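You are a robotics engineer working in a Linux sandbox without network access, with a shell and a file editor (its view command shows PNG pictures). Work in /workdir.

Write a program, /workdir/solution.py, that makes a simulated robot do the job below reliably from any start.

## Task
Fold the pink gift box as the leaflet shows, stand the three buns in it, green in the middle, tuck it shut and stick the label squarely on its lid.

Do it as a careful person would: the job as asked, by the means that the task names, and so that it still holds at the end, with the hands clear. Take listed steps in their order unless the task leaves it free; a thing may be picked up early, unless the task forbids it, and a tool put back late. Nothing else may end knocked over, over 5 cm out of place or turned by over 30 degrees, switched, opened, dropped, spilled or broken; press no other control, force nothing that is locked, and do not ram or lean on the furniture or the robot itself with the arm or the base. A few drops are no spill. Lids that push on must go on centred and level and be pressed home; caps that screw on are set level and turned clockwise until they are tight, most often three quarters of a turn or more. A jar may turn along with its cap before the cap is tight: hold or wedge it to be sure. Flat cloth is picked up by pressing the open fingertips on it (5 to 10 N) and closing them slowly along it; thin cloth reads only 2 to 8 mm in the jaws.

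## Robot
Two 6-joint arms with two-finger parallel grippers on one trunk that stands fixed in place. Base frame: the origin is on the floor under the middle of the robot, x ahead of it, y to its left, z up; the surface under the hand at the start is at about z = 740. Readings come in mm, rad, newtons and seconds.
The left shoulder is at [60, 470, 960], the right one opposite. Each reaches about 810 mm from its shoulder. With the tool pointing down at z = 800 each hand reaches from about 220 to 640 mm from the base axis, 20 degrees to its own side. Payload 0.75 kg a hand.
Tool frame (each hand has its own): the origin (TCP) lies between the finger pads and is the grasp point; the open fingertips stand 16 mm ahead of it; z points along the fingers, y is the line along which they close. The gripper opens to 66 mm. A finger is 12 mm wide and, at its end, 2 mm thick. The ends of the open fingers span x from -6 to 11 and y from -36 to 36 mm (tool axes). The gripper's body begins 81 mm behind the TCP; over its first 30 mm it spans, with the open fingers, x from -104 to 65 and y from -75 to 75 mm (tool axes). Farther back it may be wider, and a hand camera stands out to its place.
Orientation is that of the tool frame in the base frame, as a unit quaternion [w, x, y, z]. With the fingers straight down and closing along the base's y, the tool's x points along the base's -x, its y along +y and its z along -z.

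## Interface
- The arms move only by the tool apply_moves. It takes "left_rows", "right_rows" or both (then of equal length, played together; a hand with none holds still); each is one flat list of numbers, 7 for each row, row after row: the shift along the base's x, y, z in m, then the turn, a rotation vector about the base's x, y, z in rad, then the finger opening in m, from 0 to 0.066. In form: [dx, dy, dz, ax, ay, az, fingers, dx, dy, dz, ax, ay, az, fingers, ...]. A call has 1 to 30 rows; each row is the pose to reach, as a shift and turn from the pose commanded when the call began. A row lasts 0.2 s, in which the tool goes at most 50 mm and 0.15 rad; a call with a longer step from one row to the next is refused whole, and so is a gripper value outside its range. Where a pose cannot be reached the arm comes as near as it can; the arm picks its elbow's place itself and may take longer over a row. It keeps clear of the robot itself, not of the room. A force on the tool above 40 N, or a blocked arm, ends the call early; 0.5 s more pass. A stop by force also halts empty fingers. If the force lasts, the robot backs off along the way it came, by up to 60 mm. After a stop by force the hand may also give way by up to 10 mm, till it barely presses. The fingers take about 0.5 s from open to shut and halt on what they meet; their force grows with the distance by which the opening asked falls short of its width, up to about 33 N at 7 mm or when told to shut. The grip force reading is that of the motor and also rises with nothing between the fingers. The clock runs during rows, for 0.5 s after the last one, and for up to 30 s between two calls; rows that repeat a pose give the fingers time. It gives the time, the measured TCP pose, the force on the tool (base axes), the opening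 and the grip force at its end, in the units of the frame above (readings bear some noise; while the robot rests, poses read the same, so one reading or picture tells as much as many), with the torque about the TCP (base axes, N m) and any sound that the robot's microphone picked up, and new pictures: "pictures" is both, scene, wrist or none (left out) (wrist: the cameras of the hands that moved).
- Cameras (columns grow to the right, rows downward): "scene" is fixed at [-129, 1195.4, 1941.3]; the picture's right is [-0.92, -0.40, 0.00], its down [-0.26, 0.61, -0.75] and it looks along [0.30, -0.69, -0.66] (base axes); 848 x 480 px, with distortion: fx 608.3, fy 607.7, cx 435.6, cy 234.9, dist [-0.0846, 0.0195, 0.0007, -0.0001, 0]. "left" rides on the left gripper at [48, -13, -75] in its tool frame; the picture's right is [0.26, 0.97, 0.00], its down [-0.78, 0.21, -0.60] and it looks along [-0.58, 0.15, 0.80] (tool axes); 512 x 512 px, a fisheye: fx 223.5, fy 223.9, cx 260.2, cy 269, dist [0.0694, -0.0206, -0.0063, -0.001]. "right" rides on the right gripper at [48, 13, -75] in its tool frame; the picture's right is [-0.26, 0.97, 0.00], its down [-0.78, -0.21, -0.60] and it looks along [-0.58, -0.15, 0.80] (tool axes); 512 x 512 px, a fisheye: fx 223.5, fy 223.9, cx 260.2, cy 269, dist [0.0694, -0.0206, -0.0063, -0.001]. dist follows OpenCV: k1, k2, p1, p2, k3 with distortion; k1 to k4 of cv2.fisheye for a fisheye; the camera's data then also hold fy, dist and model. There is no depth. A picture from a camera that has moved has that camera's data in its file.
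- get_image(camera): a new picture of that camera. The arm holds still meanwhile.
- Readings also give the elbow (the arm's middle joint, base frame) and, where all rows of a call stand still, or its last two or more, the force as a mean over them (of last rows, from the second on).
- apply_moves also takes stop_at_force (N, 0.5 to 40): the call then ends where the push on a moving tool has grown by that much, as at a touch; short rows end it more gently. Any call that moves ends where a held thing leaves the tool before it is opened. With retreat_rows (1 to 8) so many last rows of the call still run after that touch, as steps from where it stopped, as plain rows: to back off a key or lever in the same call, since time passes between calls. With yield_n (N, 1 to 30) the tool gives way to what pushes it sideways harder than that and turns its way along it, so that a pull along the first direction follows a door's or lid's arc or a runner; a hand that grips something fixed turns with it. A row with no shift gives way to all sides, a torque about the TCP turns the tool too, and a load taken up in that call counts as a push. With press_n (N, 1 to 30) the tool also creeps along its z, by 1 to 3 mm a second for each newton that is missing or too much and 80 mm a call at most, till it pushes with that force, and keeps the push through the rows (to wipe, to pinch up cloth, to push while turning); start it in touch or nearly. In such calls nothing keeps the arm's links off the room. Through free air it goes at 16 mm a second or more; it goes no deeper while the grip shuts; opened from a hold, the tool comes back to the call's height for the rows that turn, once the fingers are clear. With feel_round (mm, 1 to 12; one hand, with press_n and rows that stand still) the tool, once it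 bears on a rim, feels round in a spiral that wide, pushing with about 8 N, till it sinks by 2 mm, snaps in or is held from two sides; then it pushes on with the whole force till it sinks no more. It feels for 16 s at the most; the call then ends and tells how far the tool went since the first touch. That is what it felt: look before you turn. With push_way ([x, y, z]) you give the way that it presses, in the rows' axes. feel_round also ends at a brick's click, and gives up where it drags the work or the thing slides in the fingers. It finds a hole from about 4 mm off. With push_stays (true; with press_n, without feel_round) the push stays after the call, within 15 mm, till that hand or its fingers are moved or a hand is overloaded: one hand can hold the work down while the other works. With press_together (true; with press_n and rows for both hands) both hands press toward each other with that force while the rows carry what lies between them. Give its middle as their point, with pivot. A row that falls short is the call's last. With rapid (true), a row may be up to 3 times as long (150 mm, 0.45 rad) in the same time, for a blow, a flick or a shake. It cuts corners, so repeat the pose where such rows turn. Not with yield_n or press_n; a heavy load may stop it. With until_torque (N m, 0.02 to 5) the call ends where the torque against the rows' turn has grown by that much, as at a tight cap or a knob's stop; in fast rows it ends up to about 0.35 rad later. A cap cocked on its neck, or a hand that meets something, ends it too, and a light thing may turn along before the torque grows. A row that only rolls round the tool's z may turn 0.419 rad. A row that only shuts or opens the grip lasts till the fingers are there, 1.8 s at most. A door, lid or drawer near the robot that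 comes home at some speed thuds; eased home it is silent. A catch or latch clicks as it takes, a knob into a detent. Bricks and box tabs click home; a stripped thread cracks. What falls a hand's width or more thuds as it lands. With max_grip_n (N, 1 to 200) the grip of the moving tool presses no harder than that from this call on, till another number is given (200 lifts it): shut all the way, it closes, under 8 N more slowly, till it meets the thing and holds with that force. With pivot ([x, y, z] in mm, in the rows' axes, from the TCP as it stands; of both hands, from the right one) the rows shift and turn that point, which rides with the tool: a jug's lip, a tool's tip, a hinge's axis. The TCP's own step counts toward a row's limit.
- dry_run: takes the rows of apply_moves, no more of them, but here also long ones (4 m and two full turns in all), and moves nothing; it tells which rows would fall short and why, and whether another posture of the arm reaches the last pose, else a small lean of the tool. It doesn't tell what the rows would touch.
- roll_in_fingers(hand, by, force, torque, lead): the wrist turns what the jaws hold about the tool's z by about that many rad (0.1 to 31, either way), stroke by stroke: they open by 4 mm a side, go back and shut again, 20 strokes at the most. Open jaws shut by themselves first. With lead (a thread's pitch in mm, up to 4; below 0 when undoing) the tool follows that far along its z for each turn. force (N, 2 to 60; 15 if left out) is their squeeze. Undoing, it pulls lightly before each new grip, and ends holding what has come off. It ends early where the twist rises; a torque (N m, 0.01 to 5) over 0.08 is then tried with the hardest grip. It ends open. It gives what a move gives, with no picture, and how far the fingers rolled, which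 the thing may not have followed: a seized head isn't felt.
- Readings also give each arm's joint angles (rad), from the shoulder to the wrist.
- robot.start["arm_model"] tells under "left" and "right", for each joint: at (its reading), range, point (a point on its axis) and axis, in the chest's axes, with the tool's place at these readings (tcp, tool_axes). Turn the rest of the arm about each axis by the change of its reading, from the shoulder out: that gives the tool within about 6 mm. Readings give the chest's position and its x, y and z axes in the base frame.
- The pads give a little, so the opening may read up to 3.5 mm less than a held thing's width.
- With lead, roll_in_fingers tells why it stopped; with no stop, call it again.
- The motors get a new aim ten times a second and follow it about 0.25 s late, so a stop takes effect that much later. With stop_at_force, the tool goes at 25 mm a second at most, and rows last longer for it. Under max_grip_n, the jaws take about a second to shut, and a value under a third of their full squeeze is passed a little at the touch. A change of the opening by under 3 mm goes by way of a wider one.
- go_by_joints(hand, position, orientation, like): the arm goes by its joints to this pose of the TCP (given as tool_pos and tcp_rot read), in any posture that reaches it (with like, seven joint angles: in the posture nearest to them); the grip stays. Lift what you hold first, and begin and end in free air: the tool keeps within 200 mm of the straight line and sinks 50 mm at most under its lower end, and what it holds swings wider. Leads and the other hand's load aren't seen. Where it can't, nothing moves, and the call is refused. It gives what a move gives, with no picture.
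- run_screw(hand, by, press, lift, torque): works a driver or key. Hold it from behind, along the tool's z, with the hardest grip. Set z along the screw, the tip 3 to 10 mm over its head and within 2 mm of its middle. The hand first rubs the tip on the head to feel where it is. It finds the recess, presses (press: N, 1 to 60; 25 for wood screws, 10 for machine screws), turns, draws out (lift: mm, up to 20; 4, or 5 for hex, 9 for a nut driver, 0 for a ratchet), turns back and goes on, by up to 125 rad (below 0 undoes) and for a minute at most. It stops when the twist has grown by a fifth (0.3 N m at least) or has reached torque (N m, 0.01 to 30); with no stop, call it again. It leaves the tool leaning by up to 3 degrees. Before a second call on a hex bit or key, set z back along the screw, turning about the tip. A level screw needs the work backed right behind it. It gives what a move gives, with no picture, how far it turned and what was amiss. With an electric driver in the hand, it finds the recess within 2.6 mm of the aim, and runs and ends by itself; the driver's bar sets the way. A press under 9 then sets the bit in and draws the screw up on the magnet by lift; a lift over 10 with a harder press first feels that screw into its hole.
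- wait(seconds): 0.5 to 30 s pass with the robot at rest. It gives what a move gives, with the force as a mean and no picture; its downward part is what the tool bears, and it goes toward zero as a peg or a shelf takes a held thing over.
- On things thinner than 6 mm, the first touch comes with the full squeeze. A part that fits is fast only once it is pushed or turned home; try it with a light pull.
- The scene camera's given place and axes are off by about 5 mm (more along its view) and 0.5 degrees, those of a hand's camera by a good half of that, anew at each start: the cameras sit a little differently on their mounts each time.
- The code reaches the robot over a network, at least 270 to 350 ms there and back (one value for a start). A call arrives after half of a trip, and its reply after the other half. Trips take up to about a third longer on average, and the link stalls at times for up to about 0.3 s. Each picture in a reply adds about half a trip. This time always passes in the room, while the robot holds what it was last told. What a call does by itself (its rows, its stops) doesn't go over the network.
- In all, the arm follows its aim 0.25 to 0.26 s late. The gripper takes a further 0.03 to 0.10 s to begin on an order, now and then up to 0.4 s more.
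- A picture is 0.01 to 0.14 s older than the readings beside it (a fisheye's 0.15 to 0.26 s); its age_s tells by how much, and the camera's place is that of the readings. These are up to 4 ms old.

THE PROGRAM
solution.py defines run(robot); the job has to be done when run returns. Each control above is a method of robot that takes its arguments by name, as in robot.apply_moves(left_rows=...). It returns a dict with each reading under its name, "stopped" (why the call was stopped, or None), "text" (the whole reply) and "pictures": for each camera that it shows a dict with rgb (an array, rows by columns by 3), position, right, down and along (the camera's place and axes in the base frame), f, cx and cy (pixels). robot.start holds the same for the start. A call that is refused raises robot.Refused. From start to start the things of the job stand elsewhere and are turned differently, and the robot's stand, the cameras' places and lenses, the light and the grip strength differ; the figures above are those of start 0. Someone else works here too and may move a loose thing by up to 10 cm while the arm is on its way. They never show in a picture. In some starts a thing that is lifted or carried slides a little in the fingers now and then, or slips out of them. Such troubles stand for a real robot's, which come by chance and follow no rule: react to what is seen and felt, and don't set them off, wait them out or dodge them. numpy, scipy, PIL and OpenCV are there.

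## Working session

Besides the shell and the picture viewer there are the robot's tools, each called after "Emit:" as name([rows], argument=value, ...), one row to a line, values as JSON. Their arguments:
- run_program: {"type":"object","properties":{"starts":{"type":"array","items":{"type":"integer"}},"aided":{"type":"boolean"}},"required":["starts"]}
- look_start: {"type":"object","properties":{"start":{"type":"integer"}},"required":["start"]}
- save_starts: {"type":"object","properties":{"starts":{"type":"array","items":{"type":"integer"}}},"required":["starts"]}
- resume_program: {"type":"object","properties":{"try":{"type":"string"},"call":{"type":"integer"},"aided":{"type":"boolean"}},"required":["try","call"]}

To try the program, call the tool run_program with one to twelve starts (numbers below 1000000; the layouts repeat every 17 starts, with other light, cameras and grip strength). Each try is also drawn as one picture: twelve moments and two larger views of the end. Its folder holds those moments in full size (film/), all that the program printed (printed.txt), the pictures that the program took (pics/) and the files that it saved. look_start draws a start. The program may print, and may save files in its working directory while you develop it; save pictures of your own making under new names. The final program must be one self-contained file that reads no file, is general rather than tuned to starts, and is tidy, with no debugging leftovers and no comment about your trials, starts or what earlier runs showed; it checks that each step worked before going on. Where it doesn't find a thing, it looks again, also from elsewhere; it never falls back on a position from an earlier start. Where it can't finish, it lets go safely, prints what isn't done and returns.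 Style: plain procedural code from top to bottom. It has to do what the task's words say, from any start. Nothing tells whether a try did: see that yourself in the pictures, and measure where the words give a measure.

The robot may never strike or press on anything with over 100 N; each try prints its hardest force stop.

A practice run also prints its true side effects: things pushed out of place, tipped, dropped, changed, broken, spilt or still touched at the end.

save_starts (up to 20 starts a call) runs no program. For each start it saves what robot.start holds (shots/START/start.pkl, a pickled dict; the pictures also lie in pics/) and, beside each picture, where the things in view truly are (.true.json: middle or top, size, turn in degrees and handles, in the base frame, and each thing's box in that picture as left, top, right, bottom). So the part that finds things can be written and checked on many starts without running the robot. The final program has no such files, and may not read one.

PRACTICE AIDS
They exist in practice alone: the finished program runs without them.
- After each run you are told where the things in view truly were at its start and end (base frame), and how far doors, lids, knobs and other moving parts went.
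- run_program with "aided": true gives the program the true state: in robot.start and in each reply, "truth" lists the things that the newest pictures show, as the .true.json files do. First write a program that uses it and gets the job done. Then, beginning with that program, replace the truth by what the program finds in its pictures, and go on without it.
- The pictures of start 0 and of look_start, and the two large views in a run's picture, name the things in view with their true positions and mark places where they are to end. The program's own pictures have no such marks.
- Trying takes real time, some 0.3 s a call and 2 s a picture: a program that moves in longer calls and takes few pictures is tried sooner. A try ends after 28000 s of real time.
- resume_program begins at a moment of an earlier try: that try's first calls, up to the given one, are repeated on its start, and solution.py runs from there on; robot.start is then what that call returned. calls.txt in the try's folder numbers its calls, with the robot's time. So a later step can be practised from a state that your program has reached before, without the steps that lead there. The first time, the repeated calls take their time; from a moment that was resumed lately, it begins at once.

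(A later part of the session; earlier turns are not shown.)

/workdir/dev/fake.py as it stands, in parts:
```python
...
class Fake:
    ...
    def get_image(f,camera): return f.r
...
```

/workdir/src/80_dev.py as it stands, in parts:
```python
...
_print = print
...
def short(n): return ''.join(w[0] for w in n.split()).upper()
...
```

View /workdir/pics/a.png

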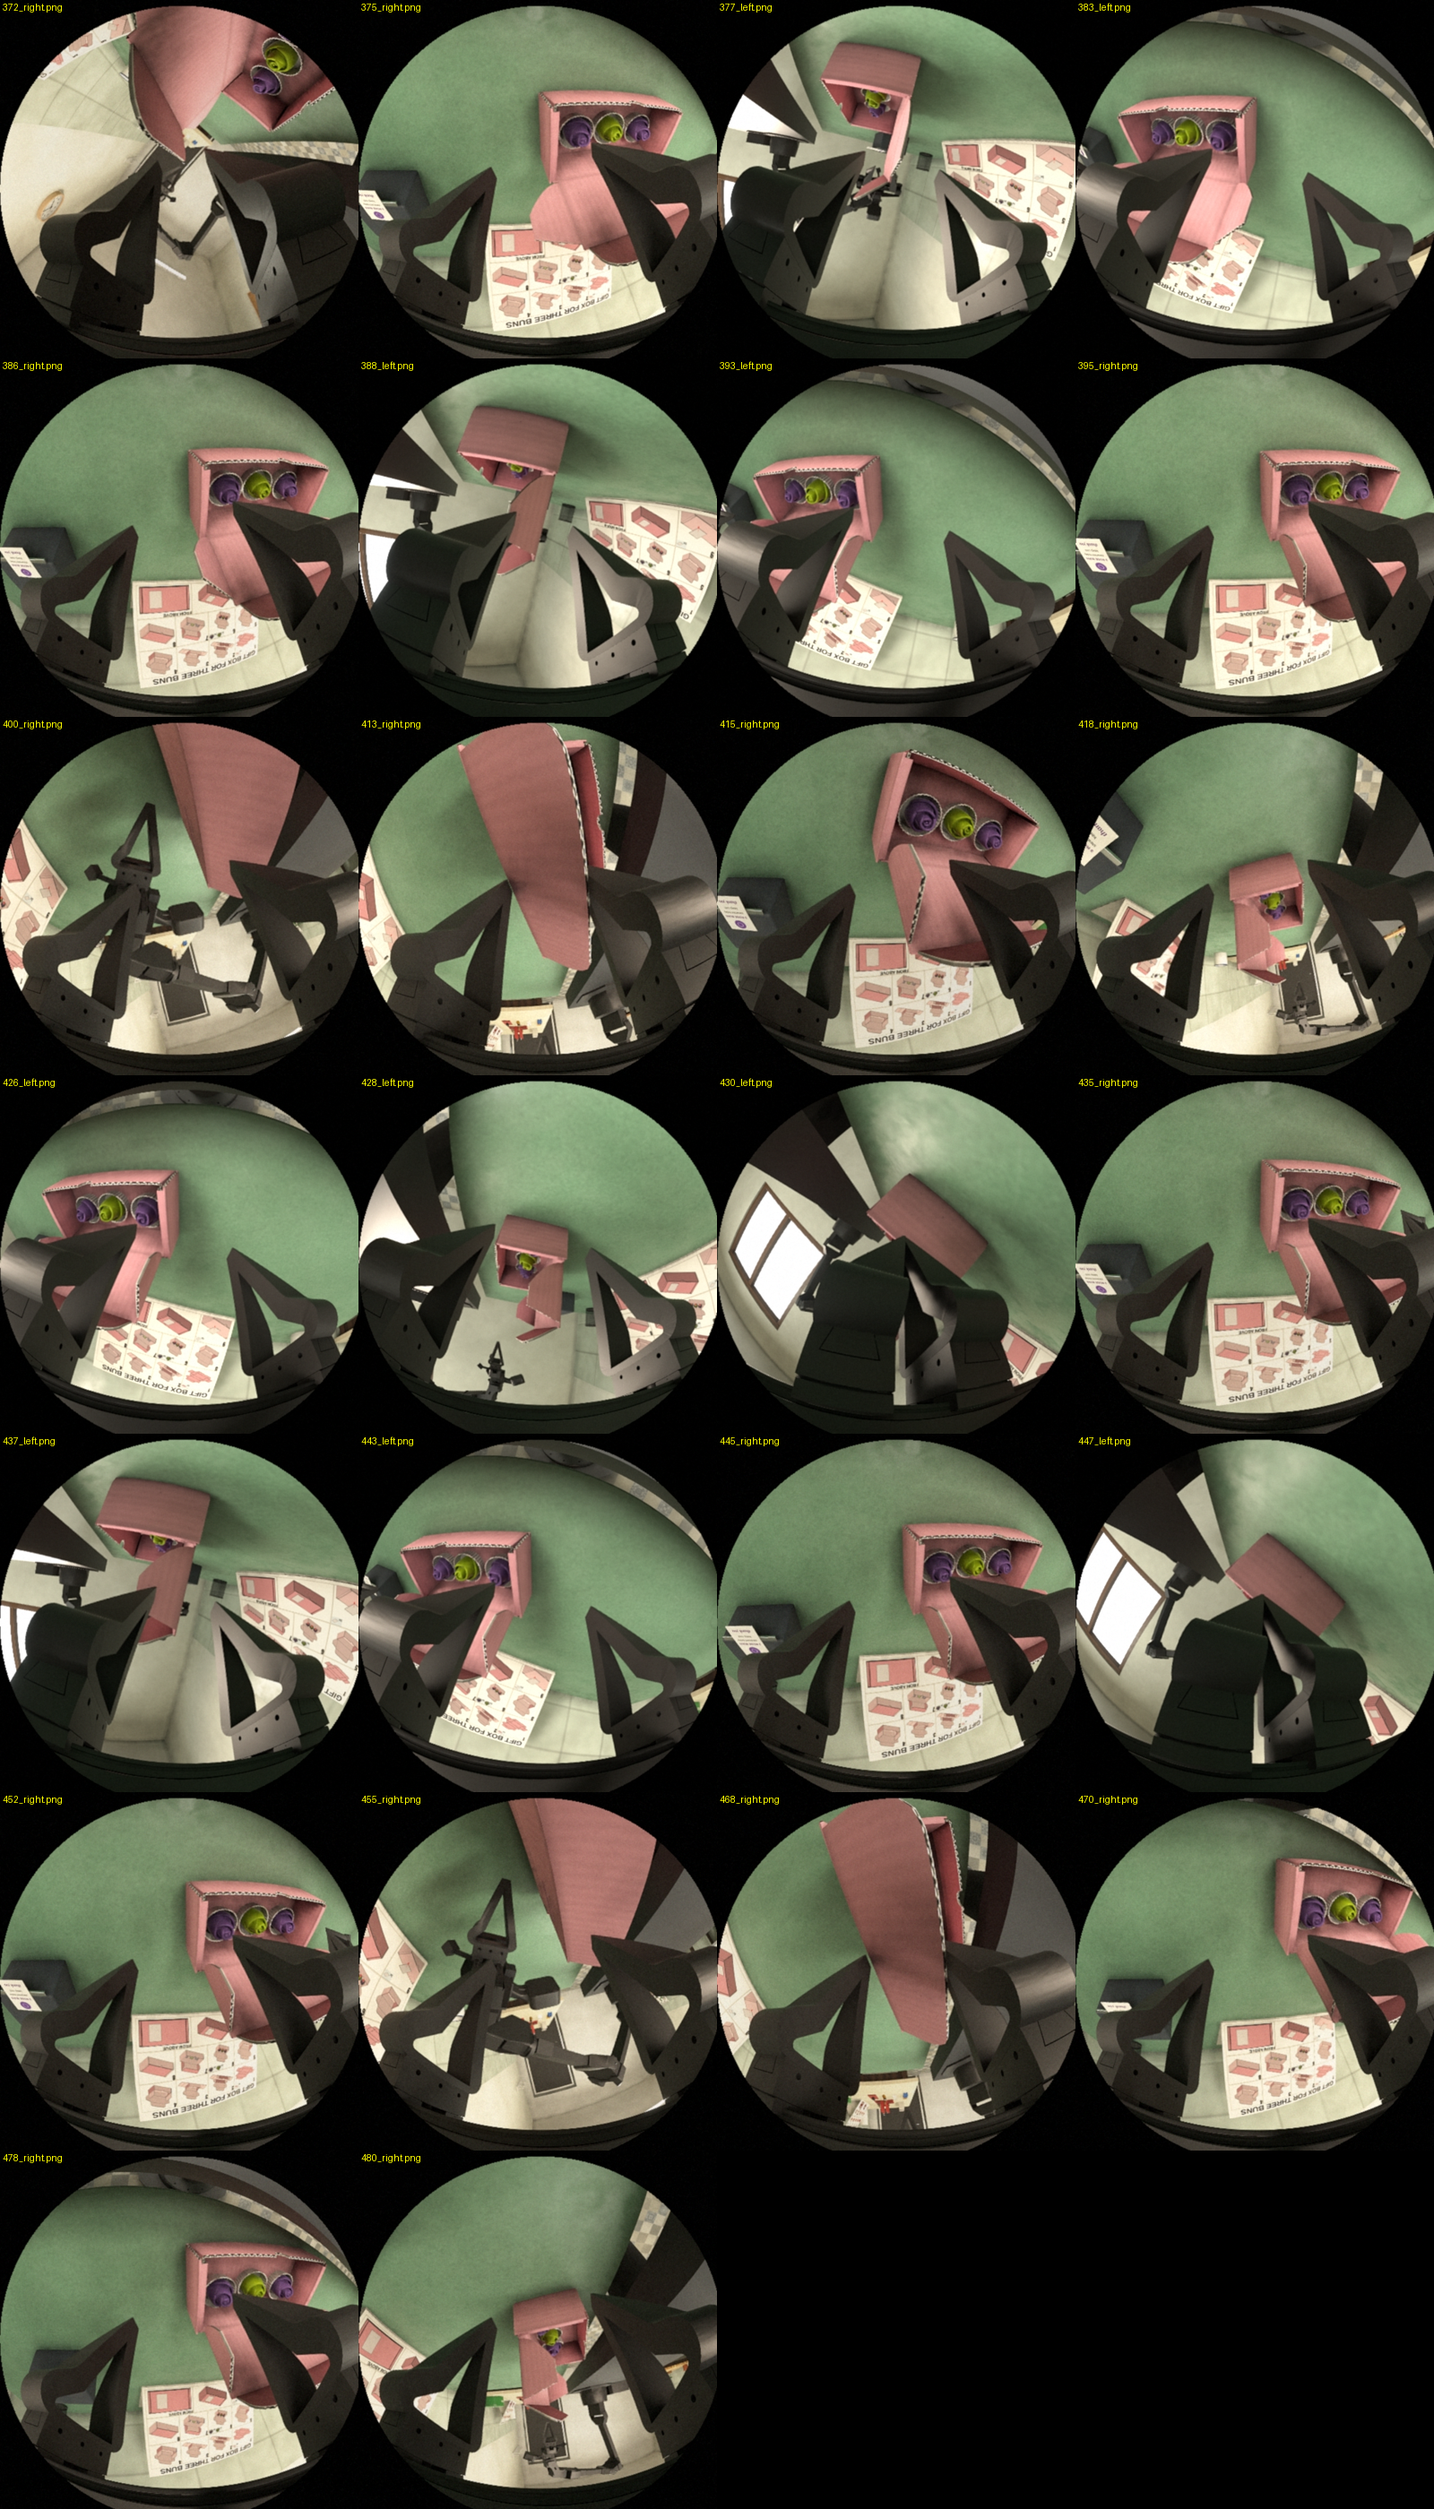

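```bash
cd /workdir; cat src/80_dev.py; cat dev/all.py dev/e42.py b.sh g.sh dev/L.sh; ./b.sh all.py
```

```text
# ---------------------------------------------------------------- DEV
import pickle, os, time, sys, traceback
np.set_printoptions(precision=1, suppress=True, linewidth=200)
LOG = []
_print = print
def print(*a, **k):
    with open('log.txt', 'a') as f: _print('[%d]' % DEV['n'], *a, **k, file=f)
def say(*a): _print(*a); print(*a)
DEV = dict(n=0, truth={}, t0=time.time())
class Spy:
    def __init__(s, robot): 
        s.r = robot; s.start = robot.start; s.Refused = robot.Refused
        for t in s.start.get('truth', []): DEV['truth'][t['name'].replace('pink gift box ', '')] = dict(t, n=-1)
    def __getattr__(s, name):
        def call(**k):
            r = getattr(s.r, name)(**k)
            DEV['n'] += 1
            for t in r.get('truth', []): DEV['truth'][t['name'].replace('pink gift box ', '')] = dict(t, n=DEV['n'])
            derive()
            if 'left_tool_pos' in r: take_reply(r)
            extra = {a: b for a, b in r.items() if not a.startswith(('left_', 'right_', 'chest', 'left joints', 'right joints', 'stops so')) and a not in ('text', 'time_s', 'truth', 'pictures', 'arm_model') and not DEV.get('fake') and b}
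            if extra: print(name, extra)
            with open('log.pkl', 'ab') as f: pickle.dump(dict(r, n=DEV['n'], call=name, arms={h: dict(W[h]) for h in HANDS}, place=W.get('place'), W={k: v for k, v in W.items() if k not in ('robot', 'reply', 'views')}), f)
            return r
        return call
def mark(name):
    pickle.dump(({k: v for k, v in W.items() if k != 'robot'}, DEV['n']), open('mark_%s_%d.pkl' % (name, DEV['n']), 'wb'))
    print('MARK', name, 'call', DEV['n'], 't', W['reply']['time_s'], 'real', int(time.time() - DEV['t0']))
def restore(robot, path):
    d, DEV['n'] = pickle.load(open(path, 'rb')); W.update(d); W['robot'] = robot; take_reply(robot.start)
def short(n): return ''.join(w[0] for w in n.split()).upper()
def truth(tag=''):
    T = {k: v for k, v in DEV['truth'].items() if v['n'] == DEV['n']}
    b = T.get('pink gift box')
    print(tag, b and (b['centre'], b['yaw'] + 90, b['tilt']), ' '.join('%s=%.0f' % (short(k), v['now']) for k, v in sorted(T.items()) if 'now' in v and abs(v['now']) > 0.7))
def run(robot):
    W.setdefault('things', {}); W.update(attempt=0, clicked=False, label='on its feeder'); W['balance'] = dict(left=np.float32(1), right=np.float32(1), scene=np.float32(1))
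    try: dev(Spy(robot))
    except Exception: say(" < ".join("%s:%d" % (f.name, f.lineno) for f in traceback.extract_tb(sys.exc_info()[2])[::-1]), repr(sys.exc_info()[1])[:300])
    print('real', int(time.time() - DEV['t0']))
def resume(robot, run, n):
    import glob
    with open(glob.glob('/workdir/runs/%s*' % run)[0] + '/log.pkl', 'rb') as f:
        while True:
            x = pickle.load(f)
            if x['n'] == n: break
    W.update(x.get('W') or pickle.load(open('/workdir/runs/006_start9/mark_cal.pkl', 'rb'))[0]); W.update(x['arms'], place=x['place'], robot=robot); DEV['n'] = n
    if DEV.get('fake'): robot.r.r = robot.start = dict(robot.start, **{k: v for k, v in x.items() if k not in ('pictures', 'arms', 'place', 'W', 'box', 'n', 'call')})
    take_reply(robot.start)
def true_place():
    b = DEV['truth']['pink gift box']; hs = [b['yaw'] + 90]
    for k, v in DEV['truth'].items():
        if v['n'] == b['n'] and (k.endswith('outer wall') or k in ('front wall', 'back wall')):
            h = np.degrees(np.arctan2(v['axis'][1], v['axis'][0])); hs.append(hs[0] + (h - hs[0] + 45) % 90 - 45)
    return vec(b['centre'][0], b['centre'][1], np.mean(hs))
def tlocate():
    if DEV.get('fake'): return
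    if 'toff' not in W: W['toff'] = W['place'] - true_place()
    W['place'] = true_place() + W['toff']
    W.setdefault('folds', {}).update({k: v['now'] for k, v in DEV['truth'].items() if 'now' in v and v['n'] == DEV['n']})
def where(hand, tag=''):
    o, B = box_frame(W['place']); m = vec(1, SIDE[hand], 1); r = lambda v: ' '.join('%.1f' % x for x in v)
    T = {k: v for k, v in DEV['truth'].items() if v['n'] == DEV['n']}; b = T.get('pink gift box'); old = DEV.setdefault('shown', {})
    ch = {k: v['now'] for k, v in T.items() if 'now' in v and abs(v['now'] - old.get(k, 0)) > 1.2}; old.update(ch)
    print(tag, hand[0], 'miss', r(m * (B.T @ (tip(hand)[0] - goal(hand)[0]))), 'F', r(m * (B.T @ vec(*W['reply'][hand + '_ft_force']))), 'g', W['reply'][hand + '_finger_gap'], '|',
          b and '%d %d %d h%d t%d' % (*b['centre'], b['yaw'] + 90, b['tilt']), ' '.join('%s=%.0f' % (short(k), v) for k, v in sorted(ch.items())))
def moving(*names): DEV['moving']=names
def peek(hand,tag=''):
    look(hand); tlocate(); where(hand,tag)
def with_folds(hand, folds, point): return dict(point, folds={k.replace('left', hand): v for k, v in folds.items()})
def derive():
    T = DEV['truth']; n = DEV['n']; b = T.get('pink gift box')
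    if not b or b['n'] != n: return
    B = rz(b['yaw'] + 90)
    for wall, sg in (('front', -1), ('back', 1)):
        if T.get(wall + ' wall', {}).get('n') == n: continue
        for h in HANDS:
            e = T.get('%s %s ear' % (h, wall), {})
            if e.get('n') == n:
                a = vec(*e['axis']) @ B * sg * SIDE[h]
                T[wall + ' wall'] = dict(now=np.degrees(np.arctan2(a[2], sg * a[0])), n=n, axis=B[:, 1])
def expect(name, lo, hi=200):
    v = DEV['truth'].get(name, {}).get('now', lo)
    if not DEV.get('fake') and not lo <= v <= hi: raise Trouble('%s %s' % (name, v))
def tbuns():
    if 'toff' not in W: return
    o, B = box_frame(W['place']); out = [t for t in W['reply'].get('truth', []) if 'bun' in t['name']]
    print('buns', [(t['name'][0], *((vec(*t['centre']) + vec(*W['toff'][:2], 0) - o) @ B).round().astype(int).tolist(), t['tilt']) for t in out])
def tlocate_off():
    if not DEV.get('fake') and 'pink gift box' in DEV['truth']: W['toff'] = W['place'] - true_place(); print('toff', W['toff'])
def tfit(hand, fit, sigma, share, n):
    T = {k: v for k, v in DEV['truth'].items() if v['n'] == DEV['n']}
    has = 'pink gift box' in T and 'toff' in W
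    err = fit[:3] - (true_place() + W['toff'] if has else W['place'])
    ang = [(k, a, T.get(k, {}).get('now', np.nan), s) for k, a, s in zip(NAMES[1:], fit[3:], sigma[3:])]
    if hand == 'arrive' and share > 0.6 and np.abs(fit[:3] - W['place']).max() < 3: return
    print('see', hand[0], int(n), 'q%.2f' % share, fit[:3].round().astype(int), 'err', err, 's%.1f' % sigma[:2].max(), ' '.join('%s=%.0f/%.0f~%.0f' % (short(k), a, t, s) for k, a, t, s in ang if k in W['doubts'] or abs(a - t) > 5 and 'top' not in k))
def tlabel(tag):
    if DEV.get('fake'): return
    print(tag, [(in_box('left', vec(*t['centre']) + vec(*W['toff'][:2], 0)), t['yaw'] + 90 - true_place()[2], t['tilt'], t['foot_top_z']) for t in W['reply'].get('truth', []) if t['name'] == 'order label'])
def steps(robot, first='survey', last='label', tries=1):
    names = 'survey clear front back right left buns lid tuck label'.split()
    if first == 'survey': begin(robot); note_cameras()
    for name, (_, step) in list(zip(names, STEPS))[names.index(first):names.index(last) + 1]:
        if tries == 1: step()
        elif not persist(step): say('NOT DONE', name); break
        mark(name)
    back_off()
    if not DEV.get('fake'): look('scene'); DEV['shown'] = {}; where('left', 'final')
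def auto_resume(robot):
    """Find the logged call that this resumed try begins at."""
    import glob
    t, p = robot.start['time_s'], robot.start['left_tool_pos']
    for d in sorted(glob.glob('/workdir/runs/%s*/log.pkl' % open('/workdir/dev/from.txt').read().strip())):
        with open(d, 'rb') as f:
            while True:
                try: x = pickle.load(f)
                except EOFError: break
                if abs(x.get('time_s', -9) - t) < 0.6 and norm(vec(*x['left_tool_pos']) - p) < 1.5 and norm(vec(*x['right_tool_pos']) - robot.start['right_tool_pos']) < 1.5:
                    W.update(x['W']); W.update(x['arms'], place=x['place'], robot=robot); DEV['n'] = x['n']; take_reply(robot.start)
                    for m in glob.glob(d[:-7] + 'mark_*.pkl'):
                        if pickle.load(open(m, 'rb'))[1] == x['n']: restore(robot, m)
                    print('resumed', d[14:-8], x['n']); return
    raise Trouble('no such moment')
def side_folds(outer, inner):
    top = inner * np.interp(inner, (22, 100), (0.1, 0.5))
    return {"left outer wall": outer, "left wall top": top, "left inner wall": inner - top}
def dev(robot): steps(robot, tries=2)
def dev(robot):
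    auto_resume(robot)
    steps(robot, 'tuck', 'tuck', 2)
#!/bin/bash
# dev build: b.sh experiment.py
cd /workdir; cat src/[1-7]*.py src/80_dev.py > dev/sol.py; cat dev/sol.py dev/$1 > solution.py; python3 -m py_compile solution.py
#!/bin/bash
# g.sh PATTERN [run] [width]: matching log lines of all starts of a run
cd /workdir; n=$(ls runs | tail -1 | cut -c1-3); for d in runs/${2:-$n}*; do echo "== ${d#runs/}"; grep '^\[' $d/log.txt | grep -E "$1" | sed -E "${SED:-s/ miss .* g / g /}" | cut -c1-${3:-150}; done; date +%H:%M
L () { grep '^\[' runs/$1_start$2/log.txt | awk -F'[][]' -v a=$3 -v b=$4 '$2>=a && $2<=b' | sed -E "s/np.float(32|64)//g; s/array//g; s/ +/ /g" | cut -c1-${5:-170}; }
```

Emit:
run_program(starts=[106,103], aided=true)

```text
start 106: the program ran to its end; ended at 1084 s after 417 calls; force stops 0; side effects: none; picture: runs/081_start106/film.png
truly, at the start (base frame, mm): pink gift box middle [341.0, 26.0, 741.0], turned -123.0 degrees; purple cased bun middle [258.0, 278.0, 759.0], turned -66.0 degrees; green cased bun middle [381.0, 345.0, 759.0], turned -43.0 degrees; purple cased bun middle [499.0, 321.0, 759.0], turned 49.0 degrees; order label middle [452.0, -350.0, 815.0], turned -93.0 degrees; pink gift box right back ear middle [339.0, -120.0, 741.0], turned to 0.0 degrees (shut 90.0, open 0.0); pink gift box right outer wall middle [268.0, -85.0, 741.0], turned to -0.0 degrees (shut 90.0, open 0.0); pink gift box back wall middle [408.0, -18.0, 741.0], turned to -0.0 degrees (shut 90.0, open 0.0); pink gift box right lid wing middle [412.0, -156.0, 741.0], turned to 0.0 degrees (shut 90.0, open 0.0); pink gift box right wall top middle [250.0, -112.0, 741.0], turned to -0.0 degrees (shut 90.0, open 0.0); pink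 gift box right inner wall middle [233.0, -138.0, 741.0], turned to 0.0 degrees (shut 90.0, open 0.0); pink gift box lid middle [474.0, -62.0, 741.0], turned to -0.0 degrees (shut 90.0, open 0.0); pink gift box right front ear middle [207.0, -33.0, 741.0], turned to -0.0 degrees (shut 90.0, open 0.0); pink gift box front wall middle [274.0, 70.0, 741.0], turned to 0.0 degrees (shut 90.0, open 0.0); pink gift box tuck flap middle [537.0, -103.0, 741.0], turned to -0.0 degrees (shut 90.0, open 0.0); pink gift box left back ear middle [474.0, 85.0, 741.0], turned to 0.0 degrees (shut 90.0, open 0.0)
truly, at the end (base frame, mm): order label middle [373.0, -59.0, 799.0], turned -72.0 degrees; label feeder middle [500.0, -352.0, 777.0], turned -93.0 degrees; pink gift box right wall top middle [386.0, -115.0, 799.0], turned to 92.2 degrees (shut 90.0, open 0.0); pink gift box right front ear middle [355.0, -125.0, 771.0], turned to 89.4 degrees (shut 90.0, open 0.0); pink gift box right outer wall middle [387.0, -119.0, 771.0], turned to 89.5 degrees (shut 90.0, open 0.0); pink gift box right inner wall middle [384.0, -112.0, 771.0], turned to 87.0 degrees (shut 90.0, open 0.0); pink gift box right lid wing middle [384.0, -108.0, 776.0], turned to 88.9 degrees (shut 90.0, open 0.0); pink gift box left wall top middle [321.0, 75.0, 800.0], turned to 88.9 degrees (shut 90.0, open 0.0); pink gift box left outer wall middle [320.0, 78.0, 771.0], turned to 89.5 degrees (shut 90.0, open 0.0); pink gift box left inner wall middle [323.0, 71.0, 771.0], turned to 90.3 degrees (shut 90.0, open 0.0); pink gift box left lid wing middle [325.0, 67.0, 776.0], turned to 88.9 degrees (shut 90.0, open 0.0); pink gift box left front ear middle [291.0, 64.0, 771.0], turned to 89.4 degrees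 (shut 90.0, open 0.0); pink gift box front wall middle [302.0, -38.0, 770.0], turned to 84.4 degrees (shut 90.0, open 0.0); pink gift box tuck flap middle [307.0, -36.0, 769.0], turned to 88.0 degrees (shut 90.0, open 0.0); pink gift box lid middle [354.0, -20.0, 797.0], turned to 91.4 degrees (shut 90.0, open 0.0); pink gift box back wall middle [402.0, -4.0, 771.0], turned to 91.3 degrees (shut 90.0, open 0.0)
truly, parts that move: pink gift box right back ear turns from 90 (shut) to 0 (open) degrees: 0 at the start, -3.1 to 133.5 on the way, 89.5 at the end; pink gift box right outer wall turns from 90 (shut) to 0 (open) degrees: -0 at the start, -0.2 to 93.3 on the way, 89.5 at the end; pink gift box back wall turns from 90 (shut) to 0 (open) degrees: -0 at the start, -0.1 to 143.4 on the way, 91.3 at the end; pink gift box right lid wing turns from 90 (shut) to 0 (open) degrees: 0 at the start, 0 to 152.9 on the way, 88.9 at the end; pink gift box right wall top turns from 90 (shut) to 0 (open) degrees: -0 at the start, -0 to 97.7 on the way, 92.2 at the end; pink gift box right inner wall turns from 90 (shut) to 0 (open) degrees: 0 at the start, -0.1 to 109.1 on the way, 87 at the end; pink gift box lid turns from 90 (shut) to 0 (open) degrees: -0 at the start, -4.2 to 91.4 on the way, 91.4 at the end; pink gift box right front ear turns from 90 (shut) to 0 (open) degrees: -0 at the start, -27.8 to 141.2 on the way, 89.4 at the end

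start 103: the program ran to its end; ended at 1174 s after 453 calls; force stops 0; side effects: none; picture: runs/081_start103/film.png
truly, at the start (base frame, mm): pink gift box middle [357.0, -48.0, 741.0], turned -89.0 degrees; purple cased bun middle [260.0, 358.0, 759.0], turned -86.0 degrees; green cased bun middle [447.0, 227.0, 759.0], turned -66.0 degrees; purple cased bun middle [426.0, 346.0, 759.0], turned 41.0 degrees; order label middle [495.0, -322.0, 815.0], turned -100.0 degrees; pink gift box front wall middle [277.0, -50.0, 741.0], turned to 0.0 degrees (shut 90.0, open 0.0); pink gift box back wall middle [438.0, -46.0, 741.0], turned to -0.0 degrees (shut 90.0, open 0.0); pink gift box right outer wall middle [360.0, -181.0, 741.0], turned to -0.0 degrees (shut 90.0, open 0.0); pink gift box right front ear middle [281.0, -173.0, 741.0], turned to -0.0 degrees (shut 90.0, open 0.0); pink gift box right back ear middle [439.0, -169.0, 741.0], turned to 0.0 degrees (shut 90.0, open 0.0); pink gift box right wall top middle [361.0, -213.0, 741.0], turned to -0.0 degrees (shut 90.0, open 0.0); pink gift box left outer wall middle [354.0, 84.0, 741.0], turned to -0.0 degrees (shut 90.0, open 0.0); pink gift box left front ear middle [275.0, 72.0, 741.0], turned to -0.0 degrees (shut 90.0, open 0.0); pink gift box left back ear middle [433.0, 76.0, 741.0], turned to 0.0 degrees (shut 90.0, open 0.0); pink gift box lid middle [516.0, -44.0, 741.0], turned to -0.0 degrees (shut 90.0, open 0.0); pink gift box right inner wall middle [362.0, -245.0, 741.0], turned to -0.0 degrees (shut 90.0, open 0.0)
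truly, at the end (base frame, mm): order label middle [357.0, -43.0, 799.0], turned -75.0 degrees; label feeder middle [542.0, -331.0, 777.0], turned -100.0 degrees; pink gift box left wall top middle [317.0, 92.0, 800.0], turned to 85.8 degrees (shut 90.0, open 0.0); pink gift box right wall top middle [371.0, -101.0, 800.0], turned to 85.9 degrees (shut 90.0, open 0.0); pink gift box right front ear middle [340.0, -109.0, 771.0], turned to 89.4 degrees (shut 90.0, open 0.0); pink gift box left outer wall middle [317.0, 96.0, 771.0], turned to 89.5 degrees (shut 90.0, open 0.0); pink gift box right outer wall middle [372.0, -104.0, 771.0], turned to 89.5 degrees (shut 90.0, open 0.0); pink gift box left inner wall middle [318.0, 89.0, 772.0], turned to 93.5 degrees (shut 90.0, open 0.0); pink gift box left lid wing middle [321.0, 85.0, 776.0], turned to 89.4 degrees (shut 90.0, open 0.0); pink gift box right inner wall middle [370.0, -97.0, 772.0], turned to 93.4 degrees (shut 90.0, open 0.0); pink gift box right lid wing middle [370.0, -93.0, 776.0], turned to 89.7 degrees (shut 90.0, open 0.0); pink gift box left front ear middle [286.0, 84.0, 771.0], turned to 89.4 degrees (shut 90.0, open 0.0); pink gift box front wall middle [291.0, -19.0, 770.0], turned to 83.8 degrees (shut 90.0, open 0.0); pink gift box tuck flap middle [297.0, -17.0, 769.0], turned to 88.0 degrees (shut 90.0, open 0.0); pink gift box lid middle [344.0, -4.0, 797.0], turned to 91.4 degrees (shut 90.0, open 0.0); pink gift box back wall middle [393.0, 9.0, 771.0], turned to 91.2 degrees (shut 90.0, open 0.0)
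truly, parts that move: pink gift box front wall turns from 90 (shut) to 0 (open) degrees: 0 at the start, 0 to 147.8 on the way, 83.8 at the end; pink gift box back wall turns from 90 (shut) to 0 (open) degrees: -0 at the start, -0.3 to 143.6 on the way, 91.2 at the end; pink gift box right outer wall turns from 90 (shut) to 0 (open) degrees: -0 at the start, -4.4 to 93.4 on the way, 89.5 at the end; pink gift box right front ear turns from 90 (shut) to 0 (open) degrees: -0 at the start, -26.9 to 141 on the way, 89.4 at the end; pink gift box right back ear turns from 90 (shut) to 0 (open) degrees: 0 at the start, -4.8 to 134.2 on the way, 89.4 at the end; pink gift box right wall top turns from 90 (shut) to 0 (open) degrees: -0 at the start, -0.3 to 97.9 on the way, 85.9 at the end; pink gift box left outer wall turns from 90 (shut) to 0 (open) degrees: -0 at the start, -0.1 to 90.3 on the way, 89.5 at the end; pink gift box left front ear turns from 90 (shut) to 0 (open) degrees: -0 at the start, -26.9 to 144.7 on the way, 89.4 at the end
```

```bash
cd /workdir; sed -n 395,414p runs/080_start106/calls.txt | tr '\n' ';'; echo; . dev/L.sh; grep -n 'MARK' runs/081_start106/log.txt; L 081 106 372 402; cat > dev/e50.py <<'E'
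def dev(robot):
    for cam in ('left','right','scene'):
        r = robot.r.get_image(camera=cam)
        T = {t['name'].replace('pink gift box ', ''): t for t in r['truth']}
        b = T.get('pink gift box')
        _print(cam, b and (b['centre'], b['yaw'] + 90, b['tilt']), ' '.join('%s=%.0f' % (short(k), v['now']) for k, v in sorted(T.items()) if 'now' in v))
    _print({k: v for k, v in robot.start.items() if k.endswith(('pos', 'gap', 'ft_force'))})
E
./b.sh e50.py; cat src/10_arm.py
```

```text
395 1061.1 s apply_moves;396 1063.1 s apply_moves;397 1065.0 s apply_moves;398 1068.1 s apply_moves;399 1068.5 s get_image;400 1075.3 s apply_moves;401 1079.9 s apply_moves;402 1080.2 s get_image;403 1081.9 s apply_moves;404 1086.7 s apply_moves;405 1089.7 s apply_moves;406 1091.5 s apply_moves;407 1094.1 s apply_moves;408 1095.5 s apply_moves;409 1104.4 s wait;410 1107.7 s apply_moves;411 1109.7 s apply_moves;412 1116.7 s apply_moves;413 1120.6 s apply_moves;414 1120.9 s get_image;
5:[10] MARK survey call 10 t 42.6 real 31
17:[36] MARK clear call 36 t 90.6 real 69
25:[68] MARK front call 68 t 172.8 real 153
35:[102] MARK back call 102 t 281.8 real 257
45:[128] MARK right_ears call 128 t 371.2 real 339
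51:[143] MARK right_lifted call 143 t 424.2 real 379
59:[161] MARK right call 161 t 469.5 real 419
69:[193] MARK left_ears call 193 t 568.5 real 505
72:[198] MARK left_lifted call 198 t 588.4 real 522
80:[217] MARK left call 217 t 636.8 real 561
121:[322] MARK buns call 322 t 817.1 real 684
138:[355] MARK lid call 355 t 926.0 real 769
148:[372] MARK tuck call 372 t 984.7 real 823
158:[410] MARK label call 410 t 1069.2 real 918
[372] see r 2 q0.87 [348 -19 18] err [ 0. -0.3 0.3] s0.6 L=84/91~2 TF=87/88~1
[372] MARK tuck call 372 t 984.7 real 823
[374] label (([ 445. , -348.6, 815.4]), -2.525)
[376] label 52 (([ 444.7, -347.9, 815.4]), -1.975)
[383] picked [(([ 11.1, -349.7, 141. ]), (-21.0289288595838), 41, [858.0, 903.0])]
[386] see l 1 q0.91 [348 -18 18] err [0.2 0.2 0. ] s0.6 
[391] held 24.09081110828998 3.505140075811604 -0.4750000000000001
[398] laid [(([ 3.9, -42.5, 60. ]), (-0.711769005498283), 3, [797.0, 803.0])]
"""Fold the gift box, stand the three buns in it, tuck it shut and stick the label on its lid.

The flat blank first serves as a target to measure the errors of both arms. From then on the box is
followed as a set of hinged panels, which is fitted to the pictures of the hand cameras after each fold.
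Lengths are in mm, forces in N, and angles in degrees except those of the joints.
"""
import re

import cv2
import numpy as np
from scipy.spatial.distance import cdist
from scipy.spatial.transform import Rotation

HANDS = ("left", "right")
SIDE = {"left": 1, "right": -1}
OTHER = {"left": "right", "right": "left"}
TABLE = 740.0
UP = np.array([0.0, 0.0, 1.0])
DOWN = np.diag([-1.0, 1.0, -1.0])

# The arm: link lengths (mm), joint limits (rad), friction dead bands (rad), give (rad per N mm).
UPPER, KNEE = np.hypot(300, 59.55), np.arctan2(59.55, 300)
FORE, HAND = 300.0, 199.7
TIP = np.array([3.0, 0.0, 16.0])
Q_LOW = np.array([-3.0, -1.78, 0.32, -3.0, -1.8, -3.0])
Q_HIGH = np.array([3.0, 1.2, 3.05, 3.0, 2.16, 3.0])
DEAD_BAND = np.array([4.6, 11.7, 7.1, 1.5, 1.1, 4.5]) / 1000
GIVE = 1 / np.array([43e3, 200e3, 170e3, 78e3, 37e3, 10.4e3])

# What the program knows: the robot, its last reply, both arms, the box.
W = {}


class Trouble(Exception):
    """A step did not work out."""


# ---------------------------------------------------------------- geometry

def rot_y(a):
    c, s = np.cos(a), np.sin(a)
    return np.array([[c, 0, s], [0, 1, 0], [-s, 0, c]])


def rot_z(a):
    c, s = np.cos(a), np.sin(a)
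    return np.array([[c, -s, 0], [s, c, 0], [0, 0, 1]])


def ry(deg):
    return rot_y(np.radians(deg))


def rz(deg):
    return rot_z(np.radians(deg))


def turn(vector):
    return cv2.Rodrigues(np.asarray(vector, float))[0]


def turn_of(R):
    return Rotation.from_matrix(R).as_rotvec()


def vec(*values):
    return np.array(values, float)


def norm(v):
    return np.linalg.norm(v, axis=-1)


def unit(v):
    return v / (norm(v)[..., None] + 1e-12)


def aim(heading, lean, roll=0):
    """Fingers leaning from straight down toward a heading; at roll 0 the camera trails them."""
    return rz(heading) @ ry(-lean) @ DOWN @ rz(roll)


# ---------------------------------------------------------------- kinematics

def chain(hand, q):
    """TCP, tool axes, joint points and joint axes of the nominal arm."""
    s = -SIDE[hand]
    shoulder = vec(60, -470 * s, 960)
    A = rot_z(s * q[0])
    B = A @ rot_y(q[1])
    C = B @ rot_y(q[2])
    D = C @ rot_z(s * q[3])
    E = D @ rot_y(q[4])
    R = E @ rot_z(s * q[5])
    elbow = shoulder + B @ vec(59.55, 0, 300)
    wrist = elbow + C[:, 2] * FORE
    points = np.array([shoulder, shoulder, elbow, wrist, wrist, wrist])
    axes = np.array([s * A[:, 2], B[:, 1], C[:, 1], s * C[:, 2], D[:, 1], s * E[:, 2]])
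    return wrist + R[:, 2] * HAND, R, points, axes


def jacobian(hand, q, ahead=(0, 0, 0)):
    p, R, points, axes = chain(hand, q)
    return np.vstack([np.cross(axes, p + R @ ahead - points).T, axes.T])


def nominal_joints(hand, p, R):
    """Joints of the nominal arm for a TCP pose, in both postures of the wrist."""
    s = -SIDE[hand]
    w = p - R[:, 2] * HAND - vec(60, -470 * s, 960)
    c = (w @ w - UPPER ** 2 - FORE ** 2) / (2 * UPPER * FORE)
    if abs(c) > 1:
        return []
    bend = np.arccos(c)
    pitch = np.arctan2(np.hypot(w[0], w[1]), w[2]) - np.arctan2(FORE * np.sin(bend), UPPER + FORE * c)
    yaw = np.arctan2(w[1], w[0])
    M = (rot_z(yaw) @ rot_y(pitch + bend)).T @ R
    return [vec(s * yaw, pitch - KNEE, bend + KNEE, s * np.arctan2(f * M[1, 2], f * M[0, 2]),
                f * np.arccos(np.clip(M[2, 2], -1, 1)), s * np.arctan2(f * M[2, 1], -f * M[2, 0]))
            for f in (1, -1)]


def sag(hand, q):
    """How far each joint rests beyond its command under the arm's weight."""
    _, R, points, axes = chain(hand, q)
    lever = np.cross(-UP, axes)
    return (lever @ R[:, 0] * vec(0, -0.6, 1.2, -1.4, -1.0, -4.2)
            + lever @ R[:, 2] * vec(0, 2.2, 3.1, 10.3, 5.9, 0)
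            + lever @ (points[3] - points[2]) * vec(0, 12.7, 7.4, 0, 0, 0) / 300
            + lever @ (points[2] - points[0]) * vec(0, 14.6, 0, 0, 0, 0) / 300) / 1000


def tip_pose(hand, q, cal=None):
    """True fingertip pose at joint readings q.

    cal: joint offsets (0:6, mrad), shift and turn of the arm's foot (6:12), of its camera (12:18).
    """
    cal = W[hand]["cal"] if cal is None else cal
    p, R = chain(hand, q + cal[:6] / 1000)[:2]
    B, foot = turn(cal[9:12] / 1000), vec(60, 470 * SIDE[hand], 830)
    return foot + cal[6:9] + B @ (p + R @ TIP - foot), B @ R


def postures(hand, p, R):
    """All joint readings that put the true fingertips at a pose."""
    cal = W[hand]["cal"]
    B, foot = turn(cal[9:12] / 1000), vec(60, 470 * SIDE[hand], 830)
    both = nominal_joints(hand, foot + B.T @ (p - R @ TIP - foot - cal[6:9]), B.T @ R)
    return [q for q in (q - cal[:6] / 1000 for q in both) if (q > Q_LOW).all() and (q < Q_HIGH).all()]


def joints_for(hand, p, R, near):
    """The posture for a pose that is nearest to `near`, or None if the pose is out of reach."""
    return min(postures(hand, p, R), key=lambda q: np.abs(q - near).sum(), default=None)


def read_tcp(reply, hand):
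    w, x, y, z = reply[hand + "_tcp_rot"]
    return vec(*reply[hand + "_tool_pos"]), Rotation.from_quat([x, y, z, w]).as_matrix()


def read_joints(reply, hand):
    """The joint readings, sharpened by the finer reading of the tool's pose."""
    q = np.delete(vec(*reply[hand + "_joint angles"]), 2)
    p, R = chain(hand, q)[:2]
    p_read, R_read = read_tcp(reply, hand)
    weight = vec(6, 6, 6, 800, 800, 800)
    J = jacobian(hand, q) * weight[:, None]
    miss = np.r_[p_read - p, turn_of(R_read @ R.T)] * weight
    return q + np.linalg.solve(J.T @ J + np.eye(6) * 1400 ** 2, J.T @ miss)


# ---------------------------------------------------------------- motion

def begin(robot):
    W.clear()
    W.update(robot=robot, folds=dict.fromkeys(NAMES[1:], 0.0), doubts=set(), fixed=set(), things={}, buns=[],
             clicked=False, label="on its feeder")
    for hand in HANDS:
        q = read_joints(robot.start, hand)
        W[hand] = dict(cal=np.zeros(18), goal=q, gap=66.0, push=np.zeros(3), trim=np.zeros(6),
                       way=np.zeros(6), command=(chain(hand, q - sag(hand, q))[0], DOWN), drift=0)
    take_reply(robot.start)


def take_reply(reply):
    W["reply"] = reply
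    for hand in HANDS:
        W[hand]["q"] = read_joints(reply, hand)


def tip(hand):
    """Where the fingertips are."""
    return tip_pose(hand, W[hand]["q"])


def goal(hand):
    """Where the fingertips were last sent."""
    return tip_pose(hand, W[hand]["goal"])


def command_for(hand, q, way, push):
    """The TCP command under which the joints come to q and the fingertips push as told."""
    load = GIVE * (jacobian(hand, q, TIP)[:3].T @ push)
    ordered = q + DEAD_BAND * way - sag(hand, q) + load + W[hand]["trim"]
    return chain(hand, np.clip(ordered, Q_LOW - 0.03, Q_HIGH + 0.015))[:2]


def step_toward(start, end):
    """The pose on the way from start to end that one row can reach."""
    shift, swing = end[0] - start[0], turn_of(end[1] @ start[1].T)
    part = 1 / max(norm(shift) / 49, norm(swing) / 0.145, 1)
    return start[0] + part * shift, turn(part * swing) @ start[1]


def play(tracks, hold=0, **options):
    """Send rows of (joints, gap, push) per hand. A hand without a track rests in its dead band."""
    count, first = max(len(track) for track in tracks.values()) + hold, 0
    while first < count:
        rows, end = {}, min(first + 30, count)
        for hand in HANDS:
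            arm = W[hand]
            if hand not in tracks:
                if not arm["way"].any() or options.get("pictures") == "wrist":
                    continue
                arm["way"] = np.zeros(6)
            track = tracks.get(hand) or [(arm["goal"], arm["gap"], arm["push"])]
            p0, R0 = arm["command"]
            rows[hand + "_rows"] = []
            for k in range(first, end):
                q, arm["gap"], arm["push"] = track[min(k, len(track) - 1)]
                arm["way"] = np.clip(arm["way"] + (q - arm["goal"]) / 0.0006, -1, 1)
                arm["goal"] = q
                p, R = arm["command"] = step_toward(arm["command"], command_for(hand, q, arm["way"], arm["push"]))
                row = np.r_[(p - p0) / 1000, turn_of(R @ R0.T), np.clip(arm["gap"], 0, 66) / 1000]
                rows[hand + "_rows"] += row.tolist()
        reply = W["robot"].apply_moves(**rows, **{k: v for k, v in options.items() if end == count or k != "pictures"})
        options.pop("max_grip_n", None)
        take_reply(reply)
        W["clicked"] |= "click" in str(reply.get("heard"))
        why = reply["stopped"] or " ".join(reply[key] for key in reply if "out of reach" in key)
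        # Card that springs off a finger also ends a call; the rest of the rows is then sent again.
        loose = "bun's place" not in W and re.search(r"row (\d+).*held thing left", why)
        if why:
            # A stop sets the commands of both arms to where they stand, so a holding hand must press anew.
            tracks = {hand: tracks.get(hand, []) for hand in HANDS}
            for hand in HANDS:
                arm = W[hand]
                arm.update(drift=0, trim=np.zeros(6))
                arm["command"] = command_for(hand, arm["q"], np.zeros(6), np.zeros(3))
                if not loose:
                    arm.update(goal=arm["q"], way=np.zeros(6), push=np.zeros(3))
        if why and not loose:
            raise Trouble("the arm stopped: " + why)
        first = first + int(loose.group(1)) if loose else end
        count += bool(loose) and first >= count
    return reply


def pose(p=None, R=None, gap=None, push=(0, 0, 0)):
    """A waypoint for the fingertips; what is left out stays as it is."""
    return dict(p=p, R=R, gap=gap, push=vec(*push))


def plan(paths, speed, begins=None):
    """Rows along straight lines through each hand's waypoints; hands reach their n-th together."""
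    tracks = {hand: [] for hand in paths}
    begins = begins or {hand: W[hand]["goal"] for hand in paths}
    state = {hand: (*tip_pose(hand, q), W[hand]["gap"], W[hand]["push"], q) for hand, q in begins.items()}
    for k in range(max(len(path) for path in paths.values())):
        ends, steps = {}, 1
        for hand, path in paths.items():
            point, (p0, R0, gap0, push0, _) = path[min(k, len(path) - 1)], state[hand]
            p, R, gap = (old if point[key] is None else point[key]
                         for key, old in (("p", p0), ("R", R0), ("gap", gap0)))
            ends[hand] = (p, R, gap, point["push"])
            steps = max(steps, norm(p - p0) / (0.2 * speed), norm(turn_of(R @ R0.T)) / 0.1,
                        abs(gap - gap0) / (0.4 * speed), norm(point["push"] - push0) / 4)
        steps = int(np.ceil(steps - 1e-6))
        for hand, (p, R, gap, push) in ends.items():
            p0, R0, gap0, push0, q = state[hand]
            swing = turn_of(R @ R0.T)
            for t in np.arange(1, steps + 1) / steps:
                after = joints_for(hand, p0 + (p - p0) * t, turn(swing * t) @ R0, q)
                if after is None or np.abs(after - q).max() > 0.7:
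                    raise Trouble("the %s hand cannot reach %s" % (hand, np.round(p0 + (p - p0) * t)))
                q = after
                tracks[hand].append((q, gap0 + (gap - gap0) * t, push0 + (push - push0) * t))
            state[hand] = (p, R, gap, push, q)
    return tracks


def move(hand, *path, speed=100, **options):
    return play(plan({hand: path}, speed), **options)


def move_both(paths, speed=100, **options):
    return play(plan(paths, speed), **options)


def posture_for(hand, path):
    """The posture at a path's first waypoint from which the hand best follows the rest."""
    best, lowest = None, np.inf
    for q in postures(hand, path[0]["p"], path[0]["R"]):
        try:
            rows = np.array([row[0] for row in plan({hand: path}, 200, {hand: q})[hand]])
        except Trouble:
            continue
        room = np.minimum(rows - Q_LOW, Q_HIGH - rows)[:, 3:].min()
        cost = np.abs(q - W[hand]["goal"]).sum() + 2 * abs(q[3]) + 30 * max(0.3 - room, 0)
        if cost < lowest:
            best, lowest = q, cost
    if best is None:
        raise Trouble("the %s hand cannot work at %s" % (hand, np.round(path[0]["p"])))
    return best


def free_way(hand, end, bulge, steps):
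    """Joints on the way to a posture: the wrist turns evenly, the fingertips keep to a bulged line."""
    start, rows = W[hand]["goal"], []
    a, b = tip_pose(hand, start)[0], tip_pose(hand, end)[0]
    knots = [start, end]
    if start[4] * end[4] < 0:
        # The arm follows through the stretched wrist only while the joints on both sides of it stand still.
        stretched = start + (end - start) * start[4] / (start[4] - end[4])
        knots[1:1] = [stretched + np.eye(6)[4] * np.clip(q[4], -0.2, 0.2) for q in knots]
    times = np.r_[0, np.cumsum(norm(np.diff(knots, axis=0) * (0, 0, 0, 1, 2, 1)) + 1e-6)]
    for t in np.arange(1, steps + 1) / steps:
        part = t * t * (3 - 2 * t) if bulge.any() else t
        q = vec(*[np.interp(part * times[-1], times, joint) for joint in np.transpose(knots)])
        line = a + (b - a) * part + bulge * (1 - (2 * t - 1) ** 4)
        for _ in range(4):
            J = jacobian(hand, q, TIP)[:3, :3]
            q[:3] += np.linalg.solve(J.T @ J + np.eye(3) * 30 ** 2, J.T @ (line - tip_pose(hand, q)[0]))
            q = np.clip(q, Q_LOW, Q_HIGH)
        rows.append(q)
    return rows


def best_bulge(hand, end):
    """The smallest detour that keeps the hand clear of things."""
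    things, s = obstacles(hand), SIDE[hand]
    bulges = [(0, 0, 0), (0, 0, 40), (-40, 0, 30), (0, 50 * s, 30), (0, 0, 90), (-80, 0, 50), (0, 100 * s, 50),
              (-70, 80 * s, 50), (0, 0, 150), (-60, 60 * s, 140), (0, 0, 210)]
    best, enough = (-np.inf, None), 20
    if "bun's place" in W:
        # A bun is carried as low as it can be.
        bulges[1:1], enough = [(0, 30, 0), (0, 0, 15), (0, 30, 15), (0, 0, 28)], 7
    for bulge in bulges:
        room = [clearance(hand, q, things) for q in [W[hand]["goal"]] + free_way(hand, end, vec(*bulge), 36)]
        best = max(best, (min(room[1:-1]), bulge))
        if best[0] >= min(room[0] - 2, room[-1] - 2, enough):
            break
    if "bun's place" in W: print("bun bulge", np.round(best[1]), round(best[0]))  # DEV
    if best[0] < 5: print("tight travel", hand, best, room[0], room[-1])  # DEV
    return vec(*best[1])


def travel(paths, again=2, **options):
    """Go through free air to each path's first waypoint, in the posture that suits the rest of the path."""
    ends = {hand: posture_for(hand, path) for hand, path in paths.items()}
    bulges = {hand: best_bulge(hand, end) for hand, end in ends.items()}
    steps = 2
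    for hand, end in ends.items():
        rows = [W[hand]["goal"]] + free_way(hand, end, bulges[hand], 16)
        for q0, q in zip(rows, rows[1:]):
            (p0, R0), (p, R) = tip_pose(hand, q0), tip_pose(hand, q)
            steps = max(steps, 16 * max(norm(p - p0) / 36, norm(turn_of(R @ R0.T)) / 0.115, np.abs(q - q0).max() / 0.2))
    tracks = {}
    for hand, end in ends.items():
        gap = W[hand]["gap"] if paths[hand][0]["gap"] is None else paths[hand][0]["gap"]
        tracks[hand] = [(q, gap, np.zeros(3)) for q in free_way(hand, end, bulges[hand], int(np.ceil(steps)))]
        W[hand]["trim"] = np.zeros(6)
    try:
        reply = play(tracks, **options)
    except Trouble:
        # An arm that halts where its wrist is stretched can go on from there.
        if not again or W["reply"]["stopped"] or min(abs(W[hand]["q"][4]) for hand in ends) > 0.15:
            raise
        return travel(paths, again - 1, **options)
    for hand in ends:
        learn_command(hand)
    return reply


def learn_command(hand):
    """In free air, what the hand misses its goal by tells where the robot's own command stands."""
    arm = W[hand]
    arm["drift"] += 1
    gain = max(1 / arm["drift"], 0.15)
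    (p, R), (p_goal, R_goal) = chain(hand, arm["q"])[:2], chain(hand, arm["goal"])[:2]
    arm["command"] = (arm["command"][0] + gain * (p - p_goal),
                      turn(gain * turn_of(R @ R_goal.T)) @ arm["command"][1])
    if abs(arm["q"][3] - arm["goal"][3]) > 0.15: print("wrist off", hand, arm["q"].round(2).tolist(), arm["goal"].round(2).tolist())  # DEV
    if abs(arm["q"][3] - arm["goal"][3]) > 1.5:
        arm["goal"] = arm["q"]
        raise Trouble("the %s wrist has taken another posture" % hand)


def settle(*hands, within=0.7, tries=3):
    """Trim the command until the hands, which must be free to move, stand at their goals."""
    for _ in range(tries):
        off = [hand for hand in hands if norm(tip(hand)[0] - goal(hand)[0]) > within]
        if not off:
            return
        for hand in off:
            arm = W[hand]
            miss = arm["goal"] - arm["q"]
            back = miss * arm["way"] <= 0
            arm["trim"] = arm["trim"] + np.where(back, 0.5, 0.7) * miss * (np.abs(arm["way"]) > 0.5)
            arm["way"] = np.where(back, np.clip(miss / 0.001, -1, 1), arm["way"])
        play({hand: [] for hand in off}, hold=1)
```

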